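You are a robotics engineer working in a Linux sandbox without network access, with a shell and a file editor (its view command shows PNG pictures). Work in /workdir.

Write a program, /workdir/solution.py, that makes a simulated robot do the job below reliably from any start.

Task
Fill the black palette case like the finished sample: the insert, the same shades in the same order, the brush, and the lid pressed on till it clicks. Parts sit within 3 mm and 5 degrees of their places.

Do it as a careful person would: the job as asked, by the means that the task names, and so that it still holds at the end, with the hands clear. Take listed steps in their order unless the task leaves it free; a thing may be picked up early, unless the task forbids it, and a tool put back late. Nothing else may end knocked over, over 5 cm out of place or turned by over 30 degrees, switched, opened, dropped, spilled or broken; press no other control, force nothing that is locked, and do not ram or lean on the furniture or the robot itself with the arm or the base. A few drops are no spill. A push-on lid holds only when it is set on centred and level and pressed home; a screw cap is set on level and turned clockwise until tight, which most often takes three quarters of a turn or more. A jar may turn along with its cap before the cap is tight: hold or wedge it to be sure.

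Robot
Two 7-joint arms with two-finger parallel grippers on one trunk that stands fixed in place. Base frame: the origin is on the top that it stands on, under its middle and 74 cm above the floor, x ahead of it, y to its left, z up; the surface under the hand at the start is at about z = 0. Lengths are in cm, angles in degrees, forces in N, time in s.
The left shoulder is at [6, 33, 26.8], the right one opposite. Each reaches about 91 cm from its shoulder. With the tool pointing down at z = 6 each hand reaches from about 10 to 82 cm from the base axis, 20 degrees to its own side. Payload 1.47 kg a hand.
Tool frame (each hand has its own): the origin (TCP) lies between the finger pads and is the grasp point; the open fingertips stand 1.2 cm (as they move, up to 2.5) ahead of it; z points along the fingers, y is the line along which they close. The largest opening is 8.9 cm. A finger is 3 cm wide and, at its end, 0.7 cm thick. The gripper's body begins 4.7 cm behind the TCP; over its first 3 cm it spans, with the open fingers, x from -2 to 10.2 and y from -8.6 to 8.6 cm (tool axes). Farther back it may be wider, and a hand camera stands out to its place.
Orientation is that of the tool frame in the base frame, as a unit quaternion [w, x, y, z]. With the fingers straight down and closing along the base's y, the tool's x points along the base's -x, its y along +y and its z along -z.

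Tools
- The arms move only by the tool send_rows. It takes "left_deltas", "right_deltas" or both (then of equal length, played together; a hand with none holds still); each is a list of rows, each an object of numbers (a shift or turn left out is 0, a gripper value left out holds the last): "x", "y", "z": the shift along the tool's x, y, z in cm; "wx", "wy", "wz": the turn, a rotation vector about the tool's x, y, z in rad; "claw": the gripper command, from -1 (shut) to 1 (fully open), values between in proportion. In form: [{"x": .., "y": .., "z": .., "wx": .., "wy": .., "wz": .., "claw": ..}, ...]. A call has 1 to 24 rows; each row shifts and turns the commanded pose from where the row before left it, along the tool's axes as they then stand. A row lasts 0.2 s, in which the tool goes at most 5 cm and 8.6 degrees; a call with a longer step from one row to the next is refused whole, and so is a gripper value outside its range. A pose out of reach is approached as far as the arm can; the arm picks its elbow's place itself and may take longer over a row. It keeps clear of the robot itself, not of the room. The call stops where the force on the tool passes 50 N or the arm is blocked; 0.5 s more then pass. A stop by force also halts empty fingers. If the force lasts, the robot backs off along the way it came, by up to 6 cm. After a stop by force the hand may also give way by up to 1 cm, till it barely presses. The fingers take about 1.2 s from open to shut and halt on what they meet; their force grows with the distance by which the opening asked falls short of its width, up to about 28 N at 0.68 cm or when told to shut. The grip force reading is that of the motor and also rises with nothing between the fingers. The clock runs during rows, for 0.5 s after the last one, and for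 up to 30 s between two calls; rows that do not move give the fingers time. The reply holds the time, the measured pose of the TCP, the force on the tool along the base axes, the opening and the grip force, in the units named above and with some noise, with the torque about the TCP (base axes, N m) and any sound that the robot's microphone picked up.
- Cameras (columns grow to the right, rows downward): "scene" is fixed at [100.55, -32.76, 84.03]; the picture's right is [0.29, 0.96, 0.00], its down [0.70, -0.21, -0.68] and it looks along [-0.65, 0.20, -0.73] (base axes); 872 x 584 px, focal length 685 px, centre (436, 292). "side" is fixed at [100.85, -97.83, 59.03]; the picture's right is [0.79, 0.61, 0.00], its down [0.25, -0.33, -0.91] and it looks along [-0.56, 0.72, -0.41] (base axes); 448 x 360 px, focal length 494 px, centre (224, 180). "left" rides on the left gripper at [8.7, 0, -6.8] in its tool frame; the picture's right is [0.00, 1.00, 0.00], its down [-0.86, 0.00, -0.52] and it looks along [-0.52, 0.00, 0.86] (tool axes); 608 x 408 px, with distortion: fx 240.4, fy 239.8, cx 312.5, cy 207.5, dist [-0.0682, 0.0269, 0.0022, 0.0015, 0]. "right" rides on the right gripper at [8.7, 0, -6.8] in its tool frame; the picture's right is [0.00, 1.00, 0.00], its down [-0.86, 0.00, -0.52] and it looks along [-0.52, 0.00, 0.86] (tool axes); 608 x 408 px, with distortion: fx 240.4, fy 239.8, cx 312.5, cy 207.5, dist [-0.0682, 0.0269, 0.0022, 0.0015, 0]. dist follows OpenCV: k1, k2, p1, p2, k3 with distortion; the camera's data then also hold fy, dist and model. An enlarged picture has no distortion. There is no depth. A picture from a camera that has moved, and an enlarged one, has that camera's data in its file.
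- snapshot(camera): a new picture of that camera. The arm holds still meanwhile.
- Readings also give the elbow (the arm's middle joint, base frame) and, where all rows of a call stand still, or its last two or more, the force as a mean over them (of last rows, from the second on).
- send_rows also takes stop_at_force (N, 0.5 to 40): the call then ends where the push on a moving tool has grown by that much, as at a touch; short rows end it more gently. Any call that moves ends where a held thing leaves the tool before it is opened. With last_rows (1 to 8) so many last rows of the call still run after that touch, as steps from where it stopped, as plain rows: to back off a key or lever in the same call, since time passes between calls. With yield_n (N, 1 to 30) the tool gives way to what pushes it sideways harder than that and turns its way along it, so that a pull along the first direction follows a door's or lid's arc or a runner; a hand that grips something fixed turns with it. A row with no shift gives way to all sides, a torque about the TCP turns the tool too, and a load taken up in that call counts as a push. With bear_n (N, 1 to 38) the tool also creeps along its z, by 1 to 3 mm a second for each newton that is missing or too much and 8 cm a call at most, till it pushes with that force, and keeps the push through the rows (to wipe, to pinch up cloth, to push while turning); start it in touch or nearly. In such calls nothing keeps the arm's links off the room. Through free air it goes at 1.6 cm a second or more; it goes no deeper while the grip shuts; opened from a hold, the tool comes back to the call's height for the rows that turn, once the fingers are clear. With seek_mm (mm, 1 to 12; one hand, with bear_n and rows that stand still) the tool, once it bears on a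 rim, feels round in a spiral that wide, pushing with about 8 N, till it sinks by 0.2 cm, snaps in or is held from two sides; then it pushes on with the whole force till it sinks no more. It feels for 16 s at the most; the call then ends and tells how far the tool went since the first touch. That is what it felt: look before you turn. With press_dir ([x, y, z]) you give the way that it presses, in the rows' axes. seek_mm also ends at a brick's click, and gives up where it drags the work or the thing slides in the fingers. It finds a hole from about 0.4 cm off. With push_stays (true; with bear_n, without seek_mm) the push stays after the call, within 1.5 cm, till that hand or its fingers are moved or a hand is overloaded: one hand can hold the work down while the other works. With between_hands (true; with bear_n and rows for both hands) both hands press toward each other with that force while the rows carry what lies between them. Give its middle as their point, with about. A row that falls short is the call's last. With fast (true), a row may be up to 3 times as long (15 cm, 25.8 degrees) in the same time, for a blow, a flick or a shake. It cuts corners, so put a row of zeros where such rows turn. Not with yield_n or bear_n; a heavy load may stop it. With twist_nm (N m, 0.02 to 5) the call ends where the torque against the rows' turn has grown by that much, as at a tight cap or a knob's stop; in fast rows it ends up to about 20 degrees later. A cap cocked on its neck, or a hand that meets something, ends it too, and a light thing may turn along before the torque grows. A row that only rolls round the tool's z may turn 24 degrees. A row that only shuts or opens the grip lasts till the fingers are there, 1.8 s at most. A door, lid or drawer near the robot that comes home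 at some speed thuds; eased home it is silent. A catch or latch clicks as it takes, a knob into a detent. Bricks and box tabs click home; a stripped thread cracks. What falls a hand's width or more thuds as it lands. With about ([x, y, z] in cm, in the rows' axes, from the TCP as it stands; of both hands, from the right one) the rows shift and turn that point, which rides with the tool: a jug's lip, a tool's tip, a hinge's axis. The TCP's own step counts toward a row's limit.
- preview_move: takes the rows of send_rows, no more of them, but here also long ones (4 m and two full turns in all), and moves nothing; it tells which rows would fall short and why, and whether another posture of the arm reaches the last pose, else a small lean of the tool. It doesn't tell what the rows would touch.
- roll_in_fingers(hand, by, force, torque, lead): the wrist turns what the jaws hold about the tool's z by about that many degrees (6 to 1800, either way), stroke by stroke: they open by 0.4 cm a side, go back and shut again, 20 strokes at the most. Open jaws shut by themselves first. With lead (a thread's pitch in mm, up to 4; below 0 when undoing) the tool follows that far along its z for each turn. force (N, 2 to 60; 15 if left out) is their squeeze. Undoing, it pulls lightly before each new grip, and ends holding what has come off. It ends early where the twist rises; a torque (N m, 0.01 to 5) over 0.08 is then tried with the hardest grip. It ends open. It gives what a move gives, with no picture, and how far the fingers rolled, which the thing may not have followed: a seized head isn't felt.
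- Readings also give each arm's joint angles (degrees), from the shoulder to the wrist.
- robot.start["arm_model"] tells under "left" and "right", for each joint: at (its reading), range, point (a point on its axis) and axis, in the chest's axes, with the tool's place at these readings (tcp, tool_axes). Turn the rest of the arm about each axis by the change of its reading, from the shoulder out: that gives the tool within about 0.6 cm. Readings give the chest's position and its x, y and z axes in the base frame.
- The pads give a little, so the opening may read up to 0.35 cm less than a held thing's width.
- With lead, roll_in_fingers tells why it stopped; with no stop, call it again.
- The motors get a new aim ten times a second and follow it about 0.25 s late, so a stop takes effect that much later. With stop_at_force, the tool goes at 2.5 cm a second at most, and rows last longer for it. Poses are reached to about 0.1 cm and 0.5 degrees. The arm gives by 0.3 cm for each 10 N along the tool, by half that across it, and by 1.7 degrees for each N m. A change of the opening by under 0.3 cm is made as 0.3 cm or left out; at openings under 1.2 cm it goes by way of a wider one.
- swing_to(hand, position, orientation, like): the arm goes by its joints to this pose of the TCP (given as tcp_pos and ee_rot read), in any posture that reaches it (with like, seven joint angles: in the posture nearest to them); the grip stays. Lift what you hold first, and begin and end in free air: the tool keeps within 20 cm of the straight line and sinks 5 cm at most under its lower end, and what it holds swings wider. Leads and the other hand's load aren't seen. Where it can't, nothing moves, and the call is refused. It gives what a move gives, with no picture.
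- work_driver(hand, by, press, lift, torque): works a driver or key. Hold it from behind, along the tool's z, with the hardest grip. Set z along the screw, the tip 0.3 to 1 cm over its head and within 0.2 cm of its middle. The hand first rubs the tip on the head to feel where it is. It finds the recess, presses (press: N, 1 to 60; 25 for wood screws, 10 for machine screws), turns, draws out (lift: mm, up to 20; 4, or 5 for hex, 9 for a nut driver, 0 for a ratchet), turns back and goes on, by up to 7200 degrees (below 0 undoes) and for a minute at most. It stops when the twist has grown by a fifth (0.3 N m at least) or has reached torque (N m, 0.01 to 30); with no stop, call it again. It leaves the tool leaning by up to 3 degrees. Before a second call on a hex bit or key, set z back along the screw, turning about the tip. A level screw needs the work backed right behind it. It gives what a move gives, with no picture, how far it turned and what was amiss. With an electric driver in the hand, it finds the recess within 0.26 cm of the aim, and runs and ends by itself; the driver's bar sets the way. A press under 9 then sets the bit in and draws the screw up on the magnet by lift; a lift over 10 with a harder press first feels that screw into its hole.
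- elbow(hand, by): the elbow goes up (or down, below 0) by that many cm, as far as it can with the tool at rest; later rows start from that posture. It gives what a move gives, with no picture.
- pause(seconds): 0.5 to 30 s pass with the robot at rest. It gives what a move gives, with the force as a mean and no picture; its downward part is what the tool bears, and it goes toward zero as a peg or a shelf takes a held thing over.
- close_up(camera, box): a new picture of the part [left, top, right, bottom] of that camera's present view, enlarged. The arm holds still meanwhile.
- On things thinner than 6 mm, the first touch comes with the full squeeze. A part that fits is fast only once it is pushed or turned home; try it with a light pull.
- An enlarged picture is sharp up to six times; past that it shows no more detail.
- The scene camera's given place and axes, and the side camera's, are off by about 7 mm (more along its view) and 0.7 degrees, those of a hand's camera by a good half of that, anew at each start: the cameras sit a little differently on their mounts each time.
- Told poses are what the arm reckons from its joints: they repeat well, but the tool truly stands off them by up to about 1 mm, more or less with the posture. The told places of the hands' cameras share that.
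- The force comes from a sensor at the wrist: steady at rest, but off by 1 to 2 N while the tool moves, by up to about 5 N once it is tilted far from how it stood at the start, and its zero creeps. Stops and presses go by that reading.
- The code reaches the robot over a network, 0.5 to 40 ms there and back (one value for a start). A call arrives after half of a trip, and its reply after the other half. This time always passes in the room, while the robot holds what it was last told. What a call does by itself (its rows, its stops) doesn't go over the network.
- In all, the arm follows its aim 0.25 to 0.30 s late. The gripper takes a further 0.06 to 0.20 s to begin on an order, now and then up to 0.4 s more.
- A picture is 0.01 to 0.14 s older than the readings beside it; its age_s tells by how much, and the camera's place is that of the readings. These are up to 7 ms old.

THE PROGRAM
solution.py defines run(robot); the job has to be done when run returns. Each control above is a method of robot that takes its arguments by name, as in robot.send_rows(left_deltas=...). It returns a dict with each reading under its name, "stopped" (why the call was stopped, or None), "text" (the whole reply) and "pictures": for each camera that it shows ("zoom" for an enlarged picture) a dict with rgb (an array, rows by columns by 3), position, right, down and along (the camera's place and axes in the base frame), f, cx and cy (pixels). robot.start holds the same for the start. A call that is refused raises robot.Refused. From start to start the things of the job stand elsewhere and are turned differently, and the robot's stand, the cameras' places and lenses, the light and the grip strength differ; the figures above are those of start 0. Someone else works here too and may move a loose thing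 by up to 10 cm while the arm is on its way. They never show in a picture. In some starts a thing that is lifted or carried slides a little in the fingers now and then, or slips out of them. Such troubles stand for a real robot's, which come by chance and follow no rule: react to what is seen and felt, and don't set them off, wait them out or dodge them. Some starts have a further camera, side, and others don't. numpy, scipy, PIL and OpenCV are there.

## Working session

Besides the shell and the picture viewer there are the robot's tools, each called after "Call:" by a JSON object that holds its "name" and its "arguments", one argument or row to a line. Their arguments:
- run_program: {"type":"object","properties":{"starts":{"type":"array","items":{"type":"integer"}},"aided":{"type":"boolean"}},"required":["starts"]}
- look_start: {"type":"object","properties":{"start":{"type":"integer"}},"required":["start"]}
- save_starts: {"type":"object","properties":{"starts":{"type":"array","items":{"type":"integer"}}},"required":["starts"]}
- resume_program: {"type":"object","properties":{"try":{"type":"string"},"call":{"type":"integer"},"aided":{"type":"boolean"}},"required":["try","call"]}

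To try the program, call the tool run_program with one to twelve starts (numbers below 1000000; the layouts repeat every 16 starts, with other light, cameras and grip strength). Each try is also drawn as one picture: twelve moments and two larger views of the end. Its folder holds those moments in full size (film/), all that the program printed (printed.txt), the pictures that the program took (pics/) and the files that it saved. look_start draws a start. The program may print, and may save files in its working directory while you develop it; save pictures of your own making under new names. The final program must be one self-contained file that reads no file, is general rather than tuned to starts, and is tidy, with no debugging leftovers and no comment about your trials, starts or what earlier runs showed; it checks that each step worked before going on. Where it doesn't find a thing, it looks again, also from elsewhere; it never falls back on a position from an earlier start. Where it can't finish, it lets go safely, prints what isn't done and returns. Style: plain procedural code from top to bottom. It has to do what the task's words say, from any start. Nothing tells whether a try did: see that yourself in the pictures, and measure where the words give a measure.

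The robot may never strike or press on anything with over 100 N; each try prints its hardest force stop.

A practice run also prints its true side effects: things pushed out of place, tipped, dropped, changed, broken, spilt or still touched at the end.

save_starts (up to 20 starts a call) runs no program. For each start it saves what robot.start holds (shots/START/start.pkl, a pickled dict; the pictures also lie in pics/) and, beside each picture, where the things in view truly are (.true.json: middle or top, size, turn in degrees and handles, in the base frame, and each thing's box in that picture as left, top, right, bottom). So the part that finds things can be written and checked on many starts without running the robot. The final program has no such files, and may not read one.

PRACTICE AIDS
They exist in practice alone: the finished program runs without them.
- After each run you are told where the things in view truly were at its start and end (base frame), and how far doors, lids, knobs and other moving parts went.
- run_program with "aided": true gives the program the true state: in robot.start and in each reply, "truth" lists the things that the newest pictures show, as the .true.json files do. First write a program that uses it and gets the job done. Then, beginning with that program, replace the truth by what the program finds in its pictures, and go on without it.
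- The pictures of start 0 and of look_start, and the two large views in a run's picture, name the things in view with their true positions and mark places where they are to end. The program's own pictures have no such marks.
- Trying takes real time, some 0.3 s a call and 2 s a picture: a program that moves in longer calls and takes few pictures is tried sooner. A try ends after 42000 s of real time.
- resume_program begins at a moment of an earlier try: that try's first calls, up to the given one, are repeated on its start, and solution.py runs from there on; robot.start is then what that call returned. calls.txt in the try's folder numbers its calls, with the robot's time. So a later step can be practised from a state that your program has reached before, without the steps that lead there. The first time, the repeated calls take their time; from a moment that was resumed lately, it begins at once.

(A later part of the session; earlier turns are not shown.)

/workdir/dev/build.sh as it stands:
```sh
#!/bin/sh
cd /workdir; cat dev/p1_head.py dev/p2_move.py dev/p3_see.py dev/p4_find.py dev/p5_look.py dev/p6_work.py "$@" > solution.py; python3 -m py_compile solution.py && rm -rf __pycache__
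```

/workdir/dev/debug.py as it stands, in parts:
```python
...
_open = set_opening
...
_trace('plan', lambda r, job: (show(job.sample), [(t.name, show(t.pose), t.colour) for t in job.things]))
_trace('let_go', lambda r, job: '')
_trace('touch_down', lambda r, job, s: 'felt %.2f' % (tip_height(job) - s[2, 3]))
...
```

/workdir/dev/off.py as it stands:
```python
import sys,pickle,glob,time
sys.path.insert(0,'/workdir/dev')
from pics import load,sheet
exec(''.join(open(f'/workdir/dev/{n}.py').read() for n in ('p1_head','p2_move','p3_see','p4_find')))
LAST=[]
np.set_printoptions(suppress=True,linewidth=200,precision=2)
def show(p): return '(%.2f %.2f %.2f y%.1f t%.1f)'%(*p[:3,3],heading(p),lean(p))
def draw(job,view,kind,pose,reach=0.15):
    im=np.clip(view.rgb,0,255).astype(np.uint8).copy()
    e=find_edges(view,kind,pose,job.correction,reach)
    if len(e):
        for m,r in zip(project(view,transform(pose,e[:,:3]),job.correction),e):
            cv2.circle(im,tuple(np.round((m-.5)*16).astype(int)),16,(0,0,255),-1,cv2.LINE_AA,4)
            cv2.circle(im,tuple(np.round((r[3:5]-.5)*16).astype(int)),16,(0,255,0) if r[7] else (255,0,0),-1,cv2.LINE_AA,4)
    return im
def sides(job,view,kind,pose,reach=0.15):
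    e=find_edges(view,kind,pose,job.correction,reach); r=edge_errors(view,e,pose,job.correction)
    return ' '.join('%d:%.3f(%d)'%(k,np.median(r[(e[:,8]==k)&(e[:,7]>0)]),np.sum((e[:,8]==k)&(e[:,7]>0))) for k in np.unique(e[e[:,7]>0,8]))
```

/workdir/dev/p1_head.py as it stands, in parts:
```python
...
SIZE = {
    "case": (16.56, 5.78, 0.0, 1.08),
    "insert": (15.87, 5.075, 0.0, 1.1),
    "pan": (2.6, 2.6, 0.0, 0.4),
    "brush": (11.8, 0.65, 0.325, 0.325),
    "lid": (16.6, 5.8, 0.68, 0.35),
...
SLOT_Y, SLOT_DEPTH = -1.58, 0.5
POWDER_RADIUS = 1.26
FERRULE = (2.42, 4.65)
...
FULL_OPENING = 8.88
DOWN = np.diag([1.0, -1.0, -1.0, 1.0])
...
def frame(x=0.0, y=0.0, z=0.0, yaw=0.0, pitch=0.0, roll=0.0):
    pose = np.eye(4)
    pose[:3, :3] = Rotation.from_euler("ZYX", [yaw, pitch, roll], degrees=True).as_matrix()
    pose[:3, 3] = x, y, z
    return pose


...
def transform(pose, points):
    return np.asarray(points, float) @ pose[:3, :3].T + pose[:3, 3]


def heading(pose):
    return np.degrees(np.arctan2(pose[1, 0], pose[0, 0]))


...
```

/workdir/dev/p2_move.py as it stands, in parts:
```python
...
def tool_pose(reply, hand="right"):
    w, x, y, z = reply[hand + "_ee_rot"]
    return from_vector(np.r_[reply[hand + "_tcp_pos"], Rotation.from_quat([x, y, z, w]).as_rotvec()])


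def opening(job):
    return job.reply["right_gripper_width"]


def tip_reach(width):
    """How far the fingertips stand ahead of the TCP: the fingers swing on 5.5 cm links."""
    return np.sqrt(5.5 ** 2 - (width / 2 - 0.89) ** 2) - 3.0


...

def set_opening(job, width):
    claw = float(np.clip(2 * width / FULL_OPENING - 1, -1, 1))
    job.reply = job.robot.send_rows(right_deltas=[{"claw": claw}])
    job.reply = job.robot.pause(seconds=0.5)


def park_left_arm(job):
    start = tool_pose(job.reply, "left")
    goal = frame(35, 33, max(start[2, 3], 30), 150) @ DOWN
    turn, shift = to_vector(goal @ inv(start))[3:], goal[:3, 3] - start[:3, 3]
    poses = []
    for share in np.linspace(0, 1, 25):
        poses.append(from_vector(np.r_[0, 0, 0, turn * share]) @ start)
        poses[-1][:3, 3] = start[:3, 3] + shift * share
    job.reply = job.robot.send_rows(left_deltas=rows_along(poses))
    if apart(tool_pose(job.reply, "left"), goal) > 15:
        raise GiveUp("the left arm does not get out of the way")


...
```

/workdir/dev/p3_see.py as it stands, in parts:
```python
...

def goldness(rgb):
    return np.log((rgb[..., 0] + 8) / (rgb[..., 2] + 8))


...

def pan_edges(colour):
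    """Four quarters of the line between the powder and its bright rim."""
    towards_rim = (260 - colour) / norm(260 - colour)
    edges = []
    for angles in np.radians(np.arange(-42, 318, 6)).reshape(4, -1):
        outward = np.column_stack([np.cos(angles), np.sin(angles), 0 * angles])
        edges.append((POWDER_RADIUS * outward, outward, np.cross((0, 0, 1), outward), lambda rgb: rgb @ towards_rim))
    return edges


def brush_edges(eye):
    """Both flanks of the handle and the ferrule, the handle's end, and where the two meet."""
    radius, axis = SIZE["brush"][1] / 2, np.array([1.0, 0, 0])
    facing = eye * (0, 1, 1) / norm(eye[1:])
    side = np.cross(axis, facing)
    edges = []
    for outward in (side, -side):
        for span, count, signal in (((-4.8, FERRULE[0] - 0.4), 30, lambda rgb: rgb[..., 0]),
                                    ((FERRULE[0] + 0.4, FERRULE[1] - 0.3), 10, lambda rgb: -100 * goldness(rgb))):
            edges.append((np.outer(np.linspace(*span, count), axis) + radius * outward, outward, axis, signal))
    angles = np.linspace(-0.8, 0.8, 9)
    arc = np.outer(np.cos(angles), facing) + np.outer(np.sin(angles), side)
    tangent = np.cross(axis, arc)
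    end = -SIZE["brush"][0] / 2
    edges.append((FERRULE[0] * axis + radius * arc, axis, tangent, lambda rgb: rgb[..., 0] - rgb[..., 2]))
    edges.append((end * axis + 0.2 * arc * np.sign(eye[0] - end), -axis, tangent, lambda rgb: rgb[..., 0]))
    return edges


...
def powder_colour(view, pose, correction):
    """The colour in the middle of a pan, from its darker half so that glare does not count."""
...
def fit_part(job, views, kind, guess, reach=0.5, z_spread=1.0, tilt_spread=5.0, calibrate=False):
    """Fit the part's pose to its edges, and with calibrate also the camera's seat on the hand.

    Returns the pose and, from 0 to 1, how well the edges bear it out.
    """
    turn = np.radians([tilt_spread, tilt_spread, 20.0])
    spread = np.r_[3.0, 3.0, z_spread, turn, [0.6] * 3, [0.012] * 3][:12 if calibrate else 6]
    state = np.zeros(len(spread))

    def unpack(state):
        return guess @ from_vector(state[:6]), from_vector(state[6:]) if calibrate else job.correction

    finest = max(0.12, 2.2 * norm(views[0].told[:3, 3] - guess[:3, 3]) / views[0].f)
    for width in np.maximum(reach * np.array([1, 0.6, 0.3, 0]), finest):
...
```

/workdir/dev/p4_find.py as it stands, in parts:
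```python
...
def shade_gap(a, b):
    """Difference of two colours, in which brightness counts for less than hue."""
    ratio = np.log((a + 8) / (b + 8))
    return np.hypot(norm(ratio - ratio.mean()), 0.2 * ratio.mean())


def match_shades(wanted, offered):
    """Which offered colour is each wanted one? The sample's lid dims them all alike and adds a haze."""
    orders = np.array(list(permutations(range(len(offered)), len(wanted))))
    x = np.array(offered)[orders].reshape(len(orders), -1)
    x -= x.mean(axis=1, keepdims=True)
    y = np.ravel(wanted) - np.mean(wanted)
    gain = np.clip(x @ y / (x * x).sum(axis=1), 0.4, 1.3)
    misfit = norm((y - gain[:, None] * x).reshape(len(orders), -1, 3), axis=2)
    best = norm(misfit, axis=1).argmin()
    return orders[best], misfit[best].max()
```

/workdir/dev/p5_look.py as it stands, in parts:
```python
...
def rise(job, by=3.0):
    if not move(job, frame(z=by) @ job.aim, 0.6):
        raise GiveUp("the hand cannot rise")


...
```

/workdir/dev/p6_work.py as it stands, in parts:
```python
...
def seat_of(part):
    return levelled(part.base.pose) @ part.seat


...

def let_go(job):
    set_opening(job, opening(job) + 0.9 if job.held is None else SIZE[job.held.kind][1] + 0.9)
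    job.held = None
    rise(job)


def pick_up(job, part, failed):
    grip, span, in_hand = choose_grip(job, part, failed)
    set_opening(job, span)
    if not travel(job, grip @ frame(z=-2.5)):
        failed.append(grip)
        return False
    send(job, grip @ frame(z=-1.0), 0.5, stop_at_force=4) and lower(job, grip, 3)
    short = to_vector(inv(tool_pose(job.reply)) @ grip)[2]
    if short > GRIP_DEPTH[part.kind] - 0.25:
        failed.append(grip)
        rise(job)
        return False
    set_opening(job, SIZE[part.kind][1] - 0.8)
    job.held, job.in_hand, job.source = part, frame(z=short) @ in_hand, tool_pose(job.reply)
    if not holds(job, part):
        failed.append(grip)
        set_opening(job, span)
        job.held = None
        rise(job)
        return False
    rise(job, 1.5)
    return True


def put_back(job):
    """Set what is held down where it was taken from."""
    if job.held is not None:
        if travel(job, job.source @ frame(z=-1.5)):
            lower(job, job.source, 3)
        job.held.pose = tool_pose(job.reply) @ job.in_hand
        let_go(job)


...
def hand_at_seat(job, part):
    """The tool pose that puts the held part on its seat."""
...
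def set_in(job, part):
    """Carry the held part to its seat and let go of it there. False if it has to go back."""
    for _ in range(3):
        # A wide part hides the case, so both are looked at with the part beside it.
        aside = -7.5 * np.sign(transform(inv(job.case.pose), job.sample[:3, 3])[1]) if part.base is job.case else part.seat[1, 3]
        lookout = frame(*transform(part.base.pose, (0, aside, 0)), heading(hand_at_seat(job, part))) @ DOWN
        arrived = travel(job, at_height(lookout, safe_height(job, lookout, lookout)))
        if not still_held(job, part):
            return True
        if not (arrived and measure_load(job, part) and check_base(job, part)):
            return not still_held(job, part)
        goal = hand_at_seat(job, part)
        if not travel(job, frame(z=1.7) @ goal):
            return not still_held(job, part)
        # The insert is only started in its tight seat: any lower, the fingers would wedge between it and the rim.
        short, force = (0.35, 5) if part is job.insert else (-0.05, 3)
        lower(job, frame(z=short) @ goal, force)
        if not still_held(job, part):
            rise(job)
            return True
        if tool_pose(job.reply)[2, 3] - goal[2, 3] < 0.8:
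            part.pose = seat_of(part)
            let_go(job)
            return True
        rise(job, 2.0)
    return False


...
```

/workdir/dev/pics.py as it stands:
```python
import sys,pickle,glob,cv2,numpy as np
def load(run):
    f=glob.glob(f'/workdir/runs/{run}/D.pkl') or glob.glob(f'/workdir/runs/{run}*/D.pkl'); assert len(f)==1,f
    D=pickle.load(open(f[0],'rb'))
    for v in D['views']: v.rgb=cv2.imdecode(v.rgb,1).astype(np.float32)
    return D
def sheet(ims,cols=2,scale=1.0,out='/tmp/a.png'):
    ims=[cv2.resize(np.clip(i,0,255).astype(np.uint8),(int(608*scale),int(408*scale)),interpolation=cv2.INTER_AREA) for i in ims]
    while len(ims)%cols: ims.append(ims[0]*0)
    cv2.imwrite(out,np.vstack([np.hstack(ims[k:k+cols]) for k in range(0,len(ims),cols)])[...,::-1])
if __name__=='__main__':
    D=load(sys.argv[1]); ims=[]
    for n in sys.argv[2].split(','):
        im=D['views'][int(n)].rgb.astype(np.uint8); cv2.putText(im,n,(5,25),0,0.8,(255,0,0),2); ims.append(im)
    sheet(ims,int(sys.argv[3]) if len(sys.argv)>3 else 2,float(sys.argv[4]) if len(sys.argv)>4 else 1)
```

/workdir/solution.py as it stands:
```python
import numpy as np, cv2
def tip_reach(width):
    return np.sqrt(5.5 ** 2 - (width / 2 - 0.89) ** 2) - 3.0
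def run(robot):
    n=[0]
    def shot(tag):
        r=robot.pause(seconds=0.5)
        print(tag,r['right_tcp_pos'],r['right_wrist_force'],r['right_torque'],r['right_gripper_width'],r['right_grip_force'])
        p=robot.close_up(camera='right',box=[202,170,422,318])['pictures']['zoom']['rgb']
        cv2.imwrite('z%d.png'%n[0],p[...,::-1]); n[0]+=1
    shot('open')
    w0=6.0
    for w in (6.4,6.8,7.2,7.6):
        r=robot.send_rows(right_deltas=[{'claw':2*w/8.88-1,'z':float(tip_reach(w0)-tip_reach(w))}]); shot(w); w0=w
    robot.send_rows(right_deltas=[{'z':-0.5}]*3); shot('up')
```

View /tmp/a.png

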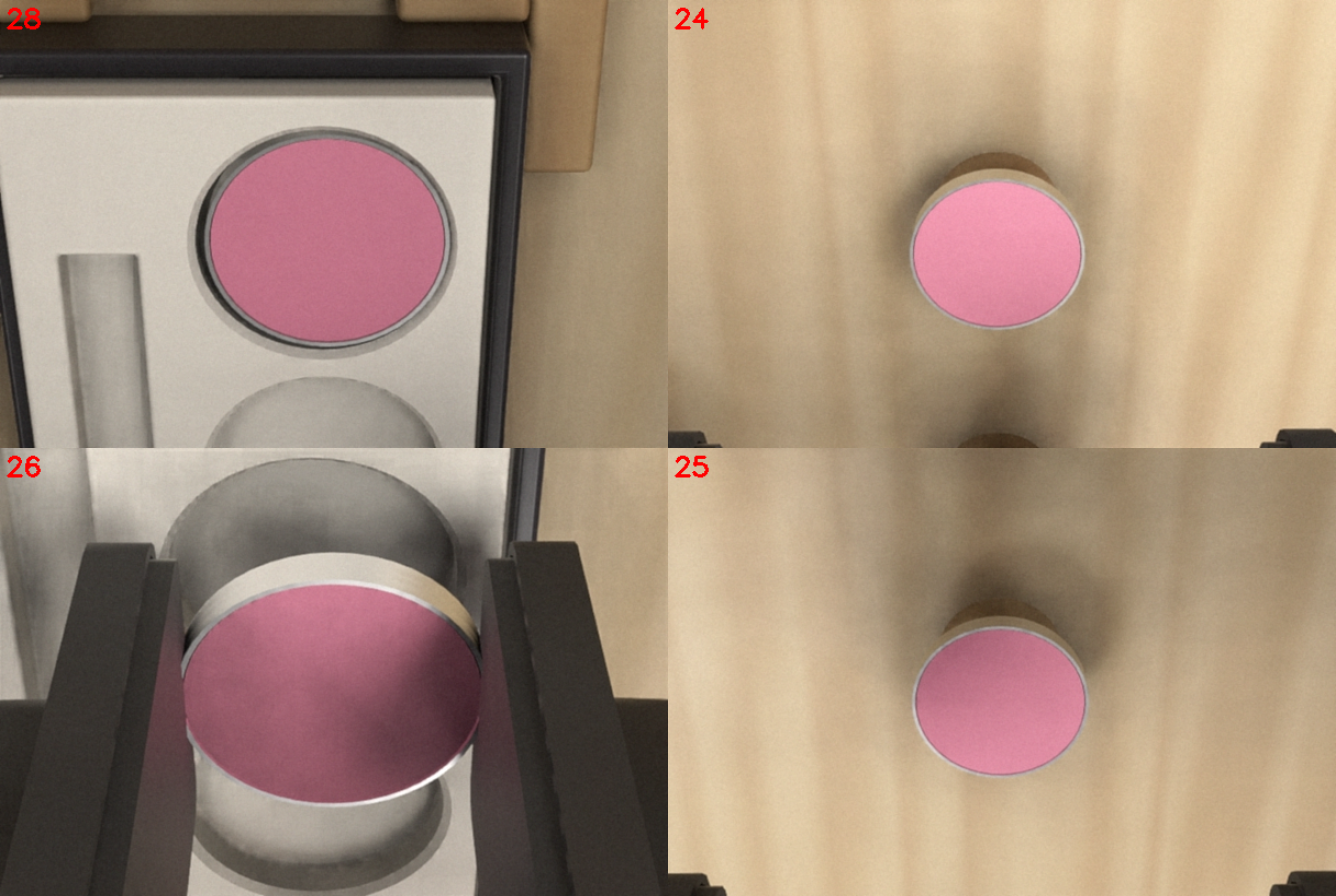

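```bash
cd /workdir; python3 - <<'E'
p='dev/p3_see.py'; s=open(p).read()
old=s[s.index("def pan_edges"):s.index("def brush_edges")]
new='''def pan_edges(colour):
    """Four quarters of the powder's outline: going outward, the first place where its hue ends."""
    def left_behind(rgb):
        change = norm(hue(rgb) - hue(colour), axis=-1) / max(norm(hue(colour)), 0.15)
        return 100 * np.maximum.accumulate(np.minimum(change, 0.7), axis=1)

    edges = []
    for angles in np.radians(np.arange(-42, 318, 6)).reshape(4, -1):
        outward = np.column_stack([np.cos(angles), np.sin(angles), 0 * angles])
        edges.append((POWDER_RADIUS * outward, outward, np.cross((0, 0, 1), outward), left_behind))
    return edges


'''
s=s.replace(old,new)
s=s.replace('''def goldness(rgb):''','''def hue(rgb):
    light = np.log(rgb + 8)
    return light - light.mean(axis=-1, keepdims=True)


def goldness(rgb):''')
open(p,'w').write(s)
p='dev/p4_find.py'; s=open(p).read()
old=s[s.index("    ratio = np.log((a + 8)"):s.index("def match_shades")]
s=s.replace(old,"    return np.hypot(norm(hue(a) - hue(b)), 0.2 * np.log(np.mean(a + 8) / np.mean(b + 8)))\n\n\n")
open(p,'w').write(s)
E
cat > dev/refit.py <<'E'
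# refit all logged fits of one kind:  refit.py kind run...
exec(open('/workdir/dev/off.py').read())
kind=sys.argv[1]
for run in sys.argv[2:]:
    D=load(run); done=set()
    for i,(ns,k,guess,p,q,corr,screens,a,kw) in enumerate(D['fits']):
        if k!=kind or len(ns)>1: continue
        v=D['views'][ns[0]]; v.screens=screens[0]; job=SimpleNamespace(correction=corr)
        p2,q2=fit_part(job,[v],k,guess,*a,**kw)
        print(run,i,ns,'from',show(guess),'was',show(p),'%.2f'%q,'now',show(p2),'%.2f'%q2, powder_colour(v,p2,corr).round() if k=='pan' else '')
E
python3 dev/refit.py pan 013_start0 014_start0 014_start1
```

```text
013_start0 16 [24] from (52.60 -37.29 2.50 y0.0 t0.0) was (53.22 -37.82 3.74 y0.6 t7.5) 0.42 now (52.50 -37.18 2.43 y0.0 t0.2) 1.00 [213. 132. 152.]
013_start0 17 [24] from (52.71 -37.28 2.50 y0.0 t0.0) was (53.02 -37.67 3.35 y0.1 t7.6) 0.30 now (52.50 -37.18 2.43 y-0.0 t0.2) 1.00 [213. 132. 152.]
013_start0 18 [25] from (52.60 -37.29 2.50 y0.0 t0.0) was (52.58 -37.28 2.53 y-0.0 t0.2) 1.00 now (52.64 -37.35 2.36 y0.0 t0.4) 1.00 [190. 115. 134.]
013_start0 19 [26] from (37.03 -16.66 4.05 y-44.8 t0.2) was (37.14 -16.78 4.06 y-44.7 t1.1) 0.67 now (37.10 -16.75 4.01 y-44.8 t0.7) 1.00 [123.  72.  84.]
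013_start0 21 [28] from (52.64 -37.30 2.52 y135.2 t0.7) was (52.51 -37.31 2.53 y135.2 t0.2) 0.97 now (52.46 -37.26 2.42 y135.2 t0.1) 1.00 [222. 137. 158.]
013_start0 22 [29] from (37.12 -16.66 4.12 y-44.9 t0.1) was (37.18 -16.75 4.16 y-45.0 t1.1) 0.86 now (37.14 -16.71 4.10 y-45.0 t1.2) 1.00 [129.  76.  89.]
013_start0 24 [31] from (52.54 -37.24 2.54 y-45.2 t0.5) was (52.48 -37.35 2.53 y-45.2 t0.3) 0.98 now (52.43 -37.30 2.41 y-45.2 t0.2) 1.00 [245. 152. 175.]
013_start0 25 [32] from (37.14 -16.57 4.23 y-45.0 t0.3) was (37.10 -16.62 4.25 y-45.1 t0.6) 0.82 now (37.06 -16.58 4.19 y-45.0 t0.7) 1.00 [127.  75.  87.]
013_start0 27 [34] from (52.47 -37.31 2.50 y-45.1 t0.1) was (52.42 -37.38 2.55 y-45.1 t0.1) 1.00 now (52.37 -37.32 2.43 y-45.1 t0.0) 1.00 [239. 148. 171.]
013_start0 28 [35] from (37.15 -16.52 4.27 y-45.2 t0.5) was (37.07 -16.57 4.19 y-45.1 t0.4) 0.88 now (37.05 -16.55 4.16 y-45.2 t0.7) 1.00 [139.  82.  95.]
013_start0 30 [37] from (52.38 -37.30 2.57 y-45.0 t0.5) was (52.33 -37.38 2.51 y-45.0 t0.3) 1.00 now (52.28 -37.32 2.39 y-45.0 t0.2) 1.00 [225. 139. 160.]
013_start0 31 [38] from (37.21 -16.49 4.41 y-45.5 t0.2) was (37.18 -16.49 4.40 y-45.5 t0.2) 0.81 now (37.16 -16.48 4.38 y-45.6 t0.6) 1.00 [124.  73.  85.]
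013_start0 33 [40] from (52.30 -37.36 2.54 y-44.6 t0.5) was (52.25 -37.41 2.55 y-44.6 t0.2) 0.97 now (52.20 -37.35 2.43 y-44.6 t0.2) 1.00 [226. 140. 162.]
013_start0 34 [41] from (37.08 -16.53 3.97 y-45.2 t0.5) was (37.01 -16.61 3.99 y-45.3 t0.3) 0.83 now (36.97 -16.57 3.93 y-45.2 t0.6) 1.00 [128.  78.  89.]
013_start0 36 [43] from (52.30 -37.44 2.57 y-45.4 t0.3) was (52.22 -37.48 2.54 y-45.4 t0.2) 0.97 now (52.17 -37.42 2.42 y-45.4 t0.2) 1.00 [217. 134. 155.]
013_start0 37 [44] from (37.11 -16.51 4.13 y-45.2 t0.3) was (37.17 -16.63 4.08 y-45.2 t0.4) 0.69 now (37.13 -16.59 4.03 y-45.2 t0.4) 1.00 [132.  79.  91.]
014_start0 16 [24] from (52.60 -37.22 2.48 y0.0 t0.0) was (53.24 -37.82 3.71 y0.4 t7.0) 0.48 now (52.52 -37.18 2.39 y-0.0 t0.1) 1.00 [231. 144. 166.]
014_start0 17 [24] from (52.71 -37.33 2.48 y0.0 t0.0) was (53.19 -37.79 3.62 y0.4 t7.3) 0.48 now (52.52 -37.18 2.39 y-0.0 t0.1) 1.00 [231. 144. 166.]
014_start0 18 [25] from (52.60 -37.22 2.48 y0.0 t0.0) was (52.62 -37.28 2.54 y0.0 t0.2) 1.00 now (52.68 -37.34 2.38 y0.0 t0.2) 1.00 [198. 120. 139.]
014_start0 19 [26] from (37.03 -16.69 4.00 y-44.8 t0.2) was (37.01 -16.77 3.96 y-44.8 t0.7) 0.83 now (36.98 -16.74 3.91 y-44.8 t0.8) 1.00 [135.  80.  92.]
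014_start0 21 [28] from (41.48 -21.01 2.45 y134.9 t0.0) was (41.86 -21.38 3.19 y135.0 t3.7) 0.97 now (41.44 -21.01 2.27 y134.9 t0.1) 1.00 [192. 114. 134.]
014_start0 22 [29] from (41.86 -21.38 3.19 y135.0 t3.7) was (41.93 -21.44 3.23 y134.8 t4.0) 0.97 now (41.77 -21.34 2.98 y127.4 t0.6) 1.00 [204. 123. 143.]
014_start0 23 [30] from (41.93 -21.44 3.23 y134.8 t4.0) was (41.93 -21.47 3.30 y134.6 t4.0) 0.97 now (41.77 -21.36 3.04 y127.2 t0.6) 1.00 [205. 123. 144.]
014_start0 24 [31] from (41.93 -21.47 3.30 y134.6 t4.0) was (41.92 -21.44 3.28 y134.5 t4.0) 0.93 now (41.80 -21.38 3.11 y126.9 t0.6) 1.00 [184. 110. 129.]
014_start0 25 [32] from (41.92 -21.44 3.28 y134.5 t4.0) was (41.91 -21.44 3.28 y134.3 t4.1) 0.93 now (41.78 -21.37 3.09 y126.8 t0.6) 1.00 [199. 119. 139.]
014_start0 26 [33] from (41.91 -21.44 3.28 y134.3 t4.1) was (41.93 -21.44 3.33 y134.1 t4.1) 0.93 now (41.78 -21.35 3.10 y126.8 t0.6) 1.00 [212. 127. 148.]
014_start1 36 [42] from (56.04 -40.87 2.44 y0.0 t0.0) was (56.12 -40.74 2.47 y0.0 t0.2) 0.95 now (56.05 -40.69 2.33 y0.0 t0.4) 1.00 [255. 166. 199.]
014_start1 37 [43] from (39.77 -19.84 4.23 y-41.0 t0.4) was (39.79 -19.74 4.15 y-41.2 t0.5) 0.85 now (39.78 -19.73 4.14 y-41.0 t0.4) 1.00 [124.  76.  91.]
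014_start1 39 [45] from (44.57 -23.93 2.91 y139.2 t0.0) was (45.09 -24.23 3.76 y139.1 t1.9) 0.99 now (44.62 -23.82 2.71 y139.2 t0.2) 1.00 [186. 112. 138.]
014_start1 40 [46] from (45.09 -24.23 3.76 y139.1 t1.9) was (45.15 -24.27 3.84 y139.0 t1.9) 0.99 now (45.01 -24.15 3.56 y131.4 t0.3) 1.00 [199. 121. 148.]
014_start1 41 [47] from (45.15 -24.27 3.84 y139.0 t1.9) was (45.16 -24.27 3.83 y138.9 t1.9) 0.99 now (45.06 -24.18 3.65 y131.5 t0.3) 1.00 [208. 127. 155.]
014_start1 42 [48] from (45.16 -24.27 3.83 y138.9 t1.9) was (45.14 -24.27 3.84 y138.8 t1.9) 0.95 now (45.04 -24.19 3.65 y131.4 t0.3) 1.00 [204. 124. 153.]
014_start1 43 [49] from (45.14 -24.27 3.84 y138.8 t1.9) was (45.15 -24.27 3.87 y138.7 t1.9) 0.99 now (45.04 -24.18 3.66 y131.4 t0.2) 1.00 [208. 126. 155.]
014_start1 44 [50] from (45.15 -24.27 3.87 y138.7 t1.9) was (45.15 -24.29 3.85 y138.6 t1.9) 0.99 now (45.06 -24.21 3.69 y131.2 t0.3) 1.00 [202. 123. 151.]
```

```bash
cd /workdir; python3 - <<'E'
p='dev/p3_see.py'; s=open(p).read()
s=s.replace("turn = np.radians([tilt_spread, tilt_spread, 20.0])",'turn = np.radians([tilt_spread, tilt_spread, 0.01 if kind == "pan" else 20.0])')
open(p,'w').write(s)
p='dev/p1_head.py'; s=open(p).read()
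s=s.replace("POWDER_RADIUS = 1.26","POWDER_RADIUS = 1.25"); open(p,'w').write(s)

p='dev/p6_work.py'; s=open(p).read()
old=s[s.index("def let_go"):s.index("def pick_up")]
new='''def let_go(job, room):
    """Open by this much a side and rise. The fingertips keep their height, as a part may cling to them at first."""
    width = SIZE[job.held.kind][1]
    for wider in width + room * np.array([0.5, 1.0, 1.5, 2.0]):
        sink = max(0.0, tip_reach(opening(job)) - tip_reach(wider)) if width > 4 else 0.0
        set_opening(job, wider, sink)
    job.held = None
    rise(job)


'''
s=s.replace(old,new)
s=s.replace("        job.held.pose = tool_pose(job.reply) @ job.in_hand\n        let_go(job)","        job.held.pose = tool_pose(job.reply) @ job.in_hand\n        let_go(job, 0.7)")
s=s.replace("            part.pose = seat_of(part)\n            let_go(job)","            part.pose = seat_of(part)\n            let_go(job, 1.1)")
s=s.replace("        # The insert is only started in its tight seat: any lower, the fingers would wedge between it and the rim.\n","        # The insert fits tightly, so it is only started here and pushed home with the fingertips.\n")
old=s[s.index("        # A wide part hides the case"):s.index("        arrived = travel")]
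new='''        # A wide part hides the case, so both are looked at with the part beside it.
        wide = part.base is job.case
        aside = -8.5 * np.sign(transform(inv(job.case.pose), job.sample[:3, 3])[1]) if wide else part.seat[1, 3]
        lookout = frame(*transform(part.base.pose, (0, aside, 0)), heading(hand_at_seat(job, part)))
        lookout = lookout @ frame(x=-3.0 * wide) @ DOWN
'''
s=s.replace(old,new)
open(p,'w').write(s)
p='dev/p2_move.py'; s=open(p).read()
old=s[s.index("def set_opening"):s.index("def park_left_arm")]
new='''def set_opening(job, width, sink=0.0):
    claw = float(np.clip(2 * width / FULL_OPENING - 1, -1, 1))
    job.reply = job.robot.send_rows(right_deltas=[{"claw": claw, "z": float(sink)}])
    job.aim = tool_pose(job.reply) if job.reply["stopped"] else job.aim @ frame(z=sink)
    job.reply = job.robot.pause(seconds=0.5)


'''
s=s.replace(old,new); open(p,'w').write(s)
p='dev/debug.py'; s=open(p).read()
s=s.replace("def set_opening(job, width):\n    _open(job, width);","def set_opening(job, width, sink=0.0):\n    _open(job, width, sink);"); open(p,'w').write(s)
E
python3 dev/refit.py pan 014_start0 014_start1 | cut -d' ' -f1-3,17-; dev/build.sh dev/debug.py
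```

```text
014_start0 16 [24] now (52.56 -37.22 2.50 y-0.0 t0.1) 1.00 [231. 144. 166.]
014_start0 17 [24] now (52.56 -37.22 2.50 y-0.0 t0.1) 1.00 [231. 144. 166.]
014_start0 18 [25] now (52.64 -37.30 2.49 y-0.0 t0.2) 1.00 [198. 120. 139.]
014_start0 19 [26] now (37.02 -16.78 3.98 y-44.8 t0.8) 1.00 [134.  80.  92.]
014_start0 21 [28] now (41.48 -21.05 2.38 y134.9 t0.1) 1.00 [192. 114. 134.]
014_start0 22 [29] now (41.51 -21.07 2.35 y134.9 t0.4) 1.00 [205. 122. 143.]
014_start0 23 [30] now (41.50 -21.09 2.38 y134.8 t0.4) 1.00 [205. 123. 144.]
014_start0 24 [31] now (41.51 -21.08 2.37 y134.6 t0.4) 1.00 [185. 110. 129.]
014_start0 25 [32] now (41.50 -21.07 2.37 y134.4 t0.4) 1.00 [199. 118. 139.]
014_start0 26 [33] now (41.50 -21.05 2.38 y134.3 t0.4) 1.00 [212. 127. 148.]
014_start1 36 [42] now (56.10 -40.73 2.43 y0.0 t0.4) 1.00 [255. 166. 200.]
014_start1 37 [43] now (39.83 -19.77 4.20 y-41.0 t0.4) 1.00 [125.  76.  92.]
014_start1 39 [45] now (44.67 -23.86 2.81 y139.2 t0.2) 1.00 [186. 112. 138.]
014_start1 40 [46] now (44.68 -23.87 2.81 y139.1 t0.1) 1.00 [199. 121. 148.]
014_start1 41 [47] now (44.67 -23.86 2.80 y139.0 t0.1) 1.00 [208. 127. 156.]
014_start1 42 [48] now (44.67 -23.88 2.81 y138.9 t0.1) 1.00 [205. 124. 152.]
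014_start1 43 [49] now (44.67 -23.87 2.84 y138.8 t0.1) 1.00 [208. 127. 155.]
014_start1 44 [50] now (44.67 -23.89 2.81 y138.7 t0.0) 1.00 [202. 123. 151.]
```

Call:
{"name": "run_program", "arguments": {
  "starts": [0,1]
}}

```text
start 0: the program crashed; ended at 171 s after 141 calls; force stops 0; side effects: none; picture: runs/018_start0/film.png
truly, at the start (base frame, cm): palette insert middle [22.3, 5.8, 1.5], turned -42.0 degrees; pink eyeshadow middle [52.6, -37.2, 2.3], turned 135.0 degrees; cream eyeshadow middle [44.4, -29.1, 2.3], turned 135.0 degrees; purple eyeshadow middle [62.4, -27.3, 2.3], turned 135.0 degrees; orange eyeshadow middle [54.3, -19.2, 2.3], turned 135.0 degrees; brown eyeshadow middle [53.5, -28.3, 2.3], turned 135.0 degrees; eye brush middle [30.6, 6.6, 2.1], turned 135.0 degrees; palette lid middle [13.7, -6.2, 1.4], turned 43.0 degrees; blue eyeshadow middle [48.5, -33.2, 2.3], turned 135.0 degrees; finished sample middle [30.1, -23.6, 3.9], turned 135.0 degrees; green eyeshadow middle [49.4, -24.2, 2.3], turned 135.0 degrees; palette case middle [37.7, -16.0, 1.5], turned 135.0 degrees; palette kit board middle [38.4, -15.3, 1.1], turned 135.0 degrees
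truly, at the end (base frame, cm): palette insert middle [37.7, -16.0, 2.4], turned 135.0 degrees; pink eyeshadow middle [52.6, -37.2, 2.3], turned 135.0 degrees; cream eyeshadow middle [44.4, -29.1, 2.3], turned 135.0 degrees; purple eyeshadow middle [62.4, -27.3, 2.3], turned 135.0 degrees; orange eyeshadow middle [54.3, -19.2, 2.3], turned 135.0 degrees; brown eyeshadow middle [53.5, -28.3, 2.3], turned 135.0 degrees; eye brush middle [30.6, 6.6, 2.1], turned 135.0 degrees; palette lid middle [13.7, -6.2, 1.4], turned 43.0 degrees; palette case middle [37.7, -16.0, 1.5], turned 135.0 degrees; palette kit board middle [38.4, -15.3, 1.1], turned 135.0 degrees; finished sample middle [30.1, -23.6, 3.9], turned 135.0 degrees; green eyeshadow middle [49.4, -24.2, 2.3], turned 135.0 degrees; blue eyeshadow middle [48.5, -33.2, 2.3], turned 135.0 degrees
Traceback (most recent call last):
  File "solution.py", line 1206, in run
    try: _run(robot)
         ~~~~^^^^^^^
  File "solution.py", line 1131, in run
    fit_in(job, part)
    ~~~~~~^^^^^^^^^^^
  File "solution.py", line 1169, in g
    r = f(job, *a, **k)
  File "solution.py", line 1103, in fit_in
    if pick_up(job, part, failed) and not set_in(job, part):
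                                          ~~~~~~^^^^^^^^^^^
  File "solution.py", line 1169, in g
    r = f(job, *a, **k)
  File "solution.py", line 1050, in set_in
    let_go(job, 1.1)
    ~~~~~~^^^^^^^^^^
  File "solution.py", line 1170, in g
    log('<', name, label, r if isinstance(r, (bool, np.bool_)) else '', tell(r, job, *a), 't%.0f' % job.reply['time_s'])
                                                                        ~~~~^^^^^^^^^^^^
TypeError: <lambda>() takes 2 positional arguments but 3 were given

start 1: the program crashed; ended at 171 s after 140 calls; force stops 0; side effects: none; picture: runs/018_start1/film.png
truly, at the start (base frame, cm): palette insert middle [28.5, -2.6, 1.5], turned 135.0 degrees; pink eyeshadow middle [56.1, -40.8, 2.3], turned 135.0 degrees; cream eyeshadow middle [48.0, -32.6, 2.3], turned 135.0 degrees; purple eyeshadow middle [66.0, -30.9, 2.3], turned 135.0 degrees; orange eyeshadow middle [57.9, -22.7, 2.3], turned 135.0 degrees; brown eyeshadow middle [57.0, -31.8, 2.3], turned 135.0 degrees; eye brush middle [34.2, 3.1, 2.1], turned 135.0 degrees; palette lid middle [23.8, -17.5, 1.4], turned 46.0 degrees; finished sample middle [33.7, -27.1, 3.9], turned 135.0 degrees; palette case middle [41.2, -19.6, 1.5], turned 135.0 degrees; palette kit board middle [41.9, -18.9, 1.1], turned 135.0 degrees; green eyeshadow middle [52.9, -27.7, 2.3], turned 135.0 degrees; blue eyeshadow middle [52.1, -36.7, 2.3], turned 135.0 degrees
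truly, at the end (base frame, cm): palette insert middle [41.3, -19.5, 2.4], turned 135.0 degrees; pink eyeshadow middle [56.1, -40.8, 2.3], turned 135.0 degrees; cream eyeshadow middle [48.0, -32.6, 2.3], turned 135.0 degrees; purple eyeshadow middle [66.0, -30.9, 2.3], turned 135.0 degrees; orange eyeshadow middle [57.9, -22.7, 2.3], turned 135.0 degrees; brown eyeshadow middle [57.0, -31.8, 2.3], turned 135.0 degrees; eye brush middle [34.2, 3.1, 2.1], turned 135.0 degrees; palette lid middle [23.8, -17.5, 1.4], turned 46.0 degrees; palette case middle [41.3, -19.5, 1.5], turned 135.0 degrees; palette kit board middle [41.9, -18.9, 1.1], turned 135.0 degrees; finished sample middle [33.7, -27.1, 3.9], turned 135.0 degrees; green eyeshadow middle [52.9, -27.7, 2.3], turned 135.0 degrees; blue eyeshadow middle [52.1, -36.7, 2.3], turned 135.0 degrees
Traceback (most recent call last):
  File "solution.py", line 1206, in run
    try: _run(robot)
         ~~~~^^^^^^^
  File "solution.py", line 1131, in run
    fit_in(job, part)
    ~~~~~~^^^^^^^^^^^
  File "solution.py", line 1169, in g
    r = f(job, *a, **k)
  File "solution.py", line 1103, in fit_in
    if pick_up(job, part, failed) and not set_in(job, part):
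                                          ~~~~~~^^^^^^^^^^^
  File "solution.py", line 1169, in g
    r = f(job, *a, **k)
  File "solution.py", line 1050, in set_in
    let_go(job, 1.1)
    ~~~~~~^^^^^^^^^^
  File "solution.py", line 1170, in g
    log('<', name, label, r if isinstance(r, (bool, np.bool_)) else '', tell(r, job, *a), 't%.0f' % job.reply['time_s'])
                                                                        ~~~~^^^^^^^^^^^^
TypeError: <lambda>() takes 2 positional arguments but 3 were given
```

```bash
cd /workdir; sed -i "s/_trace('let_go', lambda r, job: '')/_trace('let_go')/" dev/debug.py; dev/build.sh dev/debug.py
```

```text
(no output)
```

Call:
{"name": "run_program", "arguments": {
  "starts": [0,1]
}}

```text
start 0: the program ran to its end; ended at 458 s after 426 calls; force stops 0; side effects: none; picture: runs/019_start0/film.png
truly, at the start (base frame, cm): palette insert middle [22.3, 5.8, 1.5], turned -42.0 degrees; pink eyeshadow middle [52.6, -37.2, 2.3], turned 135.0 degrees; cream eyeshadow middle [44.4, -29.1, 2.3], turned 135.0 degrees; purple eyeshadow middle [62.4, -27.3, 2.3], turned 135.0 degrees; orange eyeshadow middle [54.3, -19.2, 2.3], turned 135.0 degrees; brown eyeshadow middle [53.5, -28.3, 2.3], turned 135.0 degrees; eye brush middle [30.6, 6.6, 2.1], turned 135.0 degrees; palette lid middle [13.7, -6.2, 1.4], turned 43.0 degrees; blue eyeshadow middle [48.5, -33.2, 2.3], turned 135.0 degrees; finished sample middle [30.1, -23.6, 3.9], turned 135.0 degrees; green eyeshadow middle [49.4, -24.2, 2.3], turned 135.0 degrees; palette case middle [37.7, -16.0, 1.5], turned 135.0 degrees; palette kit board middle [38.4, -15.3, 1.1], turned 135.0 degrees
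truly, at the end (base frame, cm): palette insert middle [37.7, -16.0, 1.9], turned 135.0 degrees; pink eyeshadow middle [41.5, -21.0, 2.2], turned 136.0 degrees; cream eyeshadow middle [39.3, -18.9, 2.2], turned 135.0 degrees; purple eyeshadow middle [37.1, -16.6, 2.2], turned 135.0 degrees; orange eyeshadow middle [54.3, -19.2, 2.3], turned 135.0 degrees; brown eyeshadow middle [53.5, -28.3, 2.3], turned 135.0 degrees; eye brush middle [30.6, 6.6, 2.1], turned 135.0 degrees; palette lid middle [13.7, -6.2, 1.4], turned 43.0 degrees; palette case middle [37.6, -16.0, 1.5], turned 135.0 degrees; finished sample middle [30.1, -23.6, 3.9], turned 135.0 degrees; palette kit board middle [38.4, -15.3, 1.1], turned 135.0 degrees; green eyeshadow middle [49.4, -24.2, 2.3], turned 135.0 degrees; blue eyeshadow middle [48.5, -33.2, 2.3], turned 135.0 degrees
Stopped: the shade 3 will not go into its place. Not done: shade 3, shade 4, shade 5, brush, lid.

start 1: the program ran to its end; ended at 608 s after 570 calls; force stops 0; side effects: none; picture: runs/019_start1/film.png
truly, at the start (base frame, cm): palette insert middle [28.5, -2.6, 1.5], turned 135.0 degrees; pink eyeshadow middle [56.1, -40.8, 2.3], turned 135.0 degrees; cream eyeshadow middle [48.0, -32.6, 2.3], turned 135.0 degrees; purple eyeshadow middle [66.0, -30.9, 2.3], turned 135.0 degrees; orange eyeshadow middle [57.9, -22.7, 2.3], turned 135.0 degrees; brown eyeshadow middle [57.0, -31.8, 2.3], turned 135.0 degrees; eye brush middle [34.2, 3.1, 2.1], turned 135.0 degrees; palette lid middle [23.8, -17.5, 1.4], turned 46.0 degrees; finished sample middle [33.7, -27.1, 3.9], turned 135.0 degrees; palette case middle [41.2, -19.6, 1.5], turned 135.0 degrees; palette kit board middle [41.9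, -18.9, 1.1], turned 135.0 degrees; green eyeshadow middle [52.9, -27.7, 2.3], turned 135.0 degrees; blue eyeshadow middle [52.1, -36.7, 2.3], turned 135.0 degrees
truly, at the end (base frame, cm): palette insert middle [41.4, -19.5, 1.9], turned 135.0 degrees; pink eyeshadow middle [45.2, -24.4, 2.2], turned 135.0 degrees; cream eyeshadow middle [43.1, -22.2, 2.2], turned 135.0 degrees; purple eyeshadow middle [40.8, -20.1, 2.2], turned 135.0 degrees; orange eyeshadow middle [38.6, -17.9, 2.2], turned 135.0 degrees; brown eyeshadow middle [36.4, -15.7, 2.2], turned 136.0 degrees; eye brush middle [34.2, 3.1, 2.1], turned 135.0 degrees; palette lid middle [23.9, -17.5, 1.4], turned 46.0 degrees; palette case middle [41.3, -19.5, 1.5], turned 135.0 degrees; finished sample middle [33.7, -27.1, 3.9], turned 135.0 degrees; palette kit board middle [42.0, -18.9, 1.1], turned 135.0 degrees; green eyeshadow middle [52.9, -27.7, 2.3], turned 135.0 degrees; blue eyeshadow middle [52.1, -36.7, 2.3], turned 135.0 degrees
Stopped: the shade 5 will not go into its place. Not done: shade 5, brush, lid.
```

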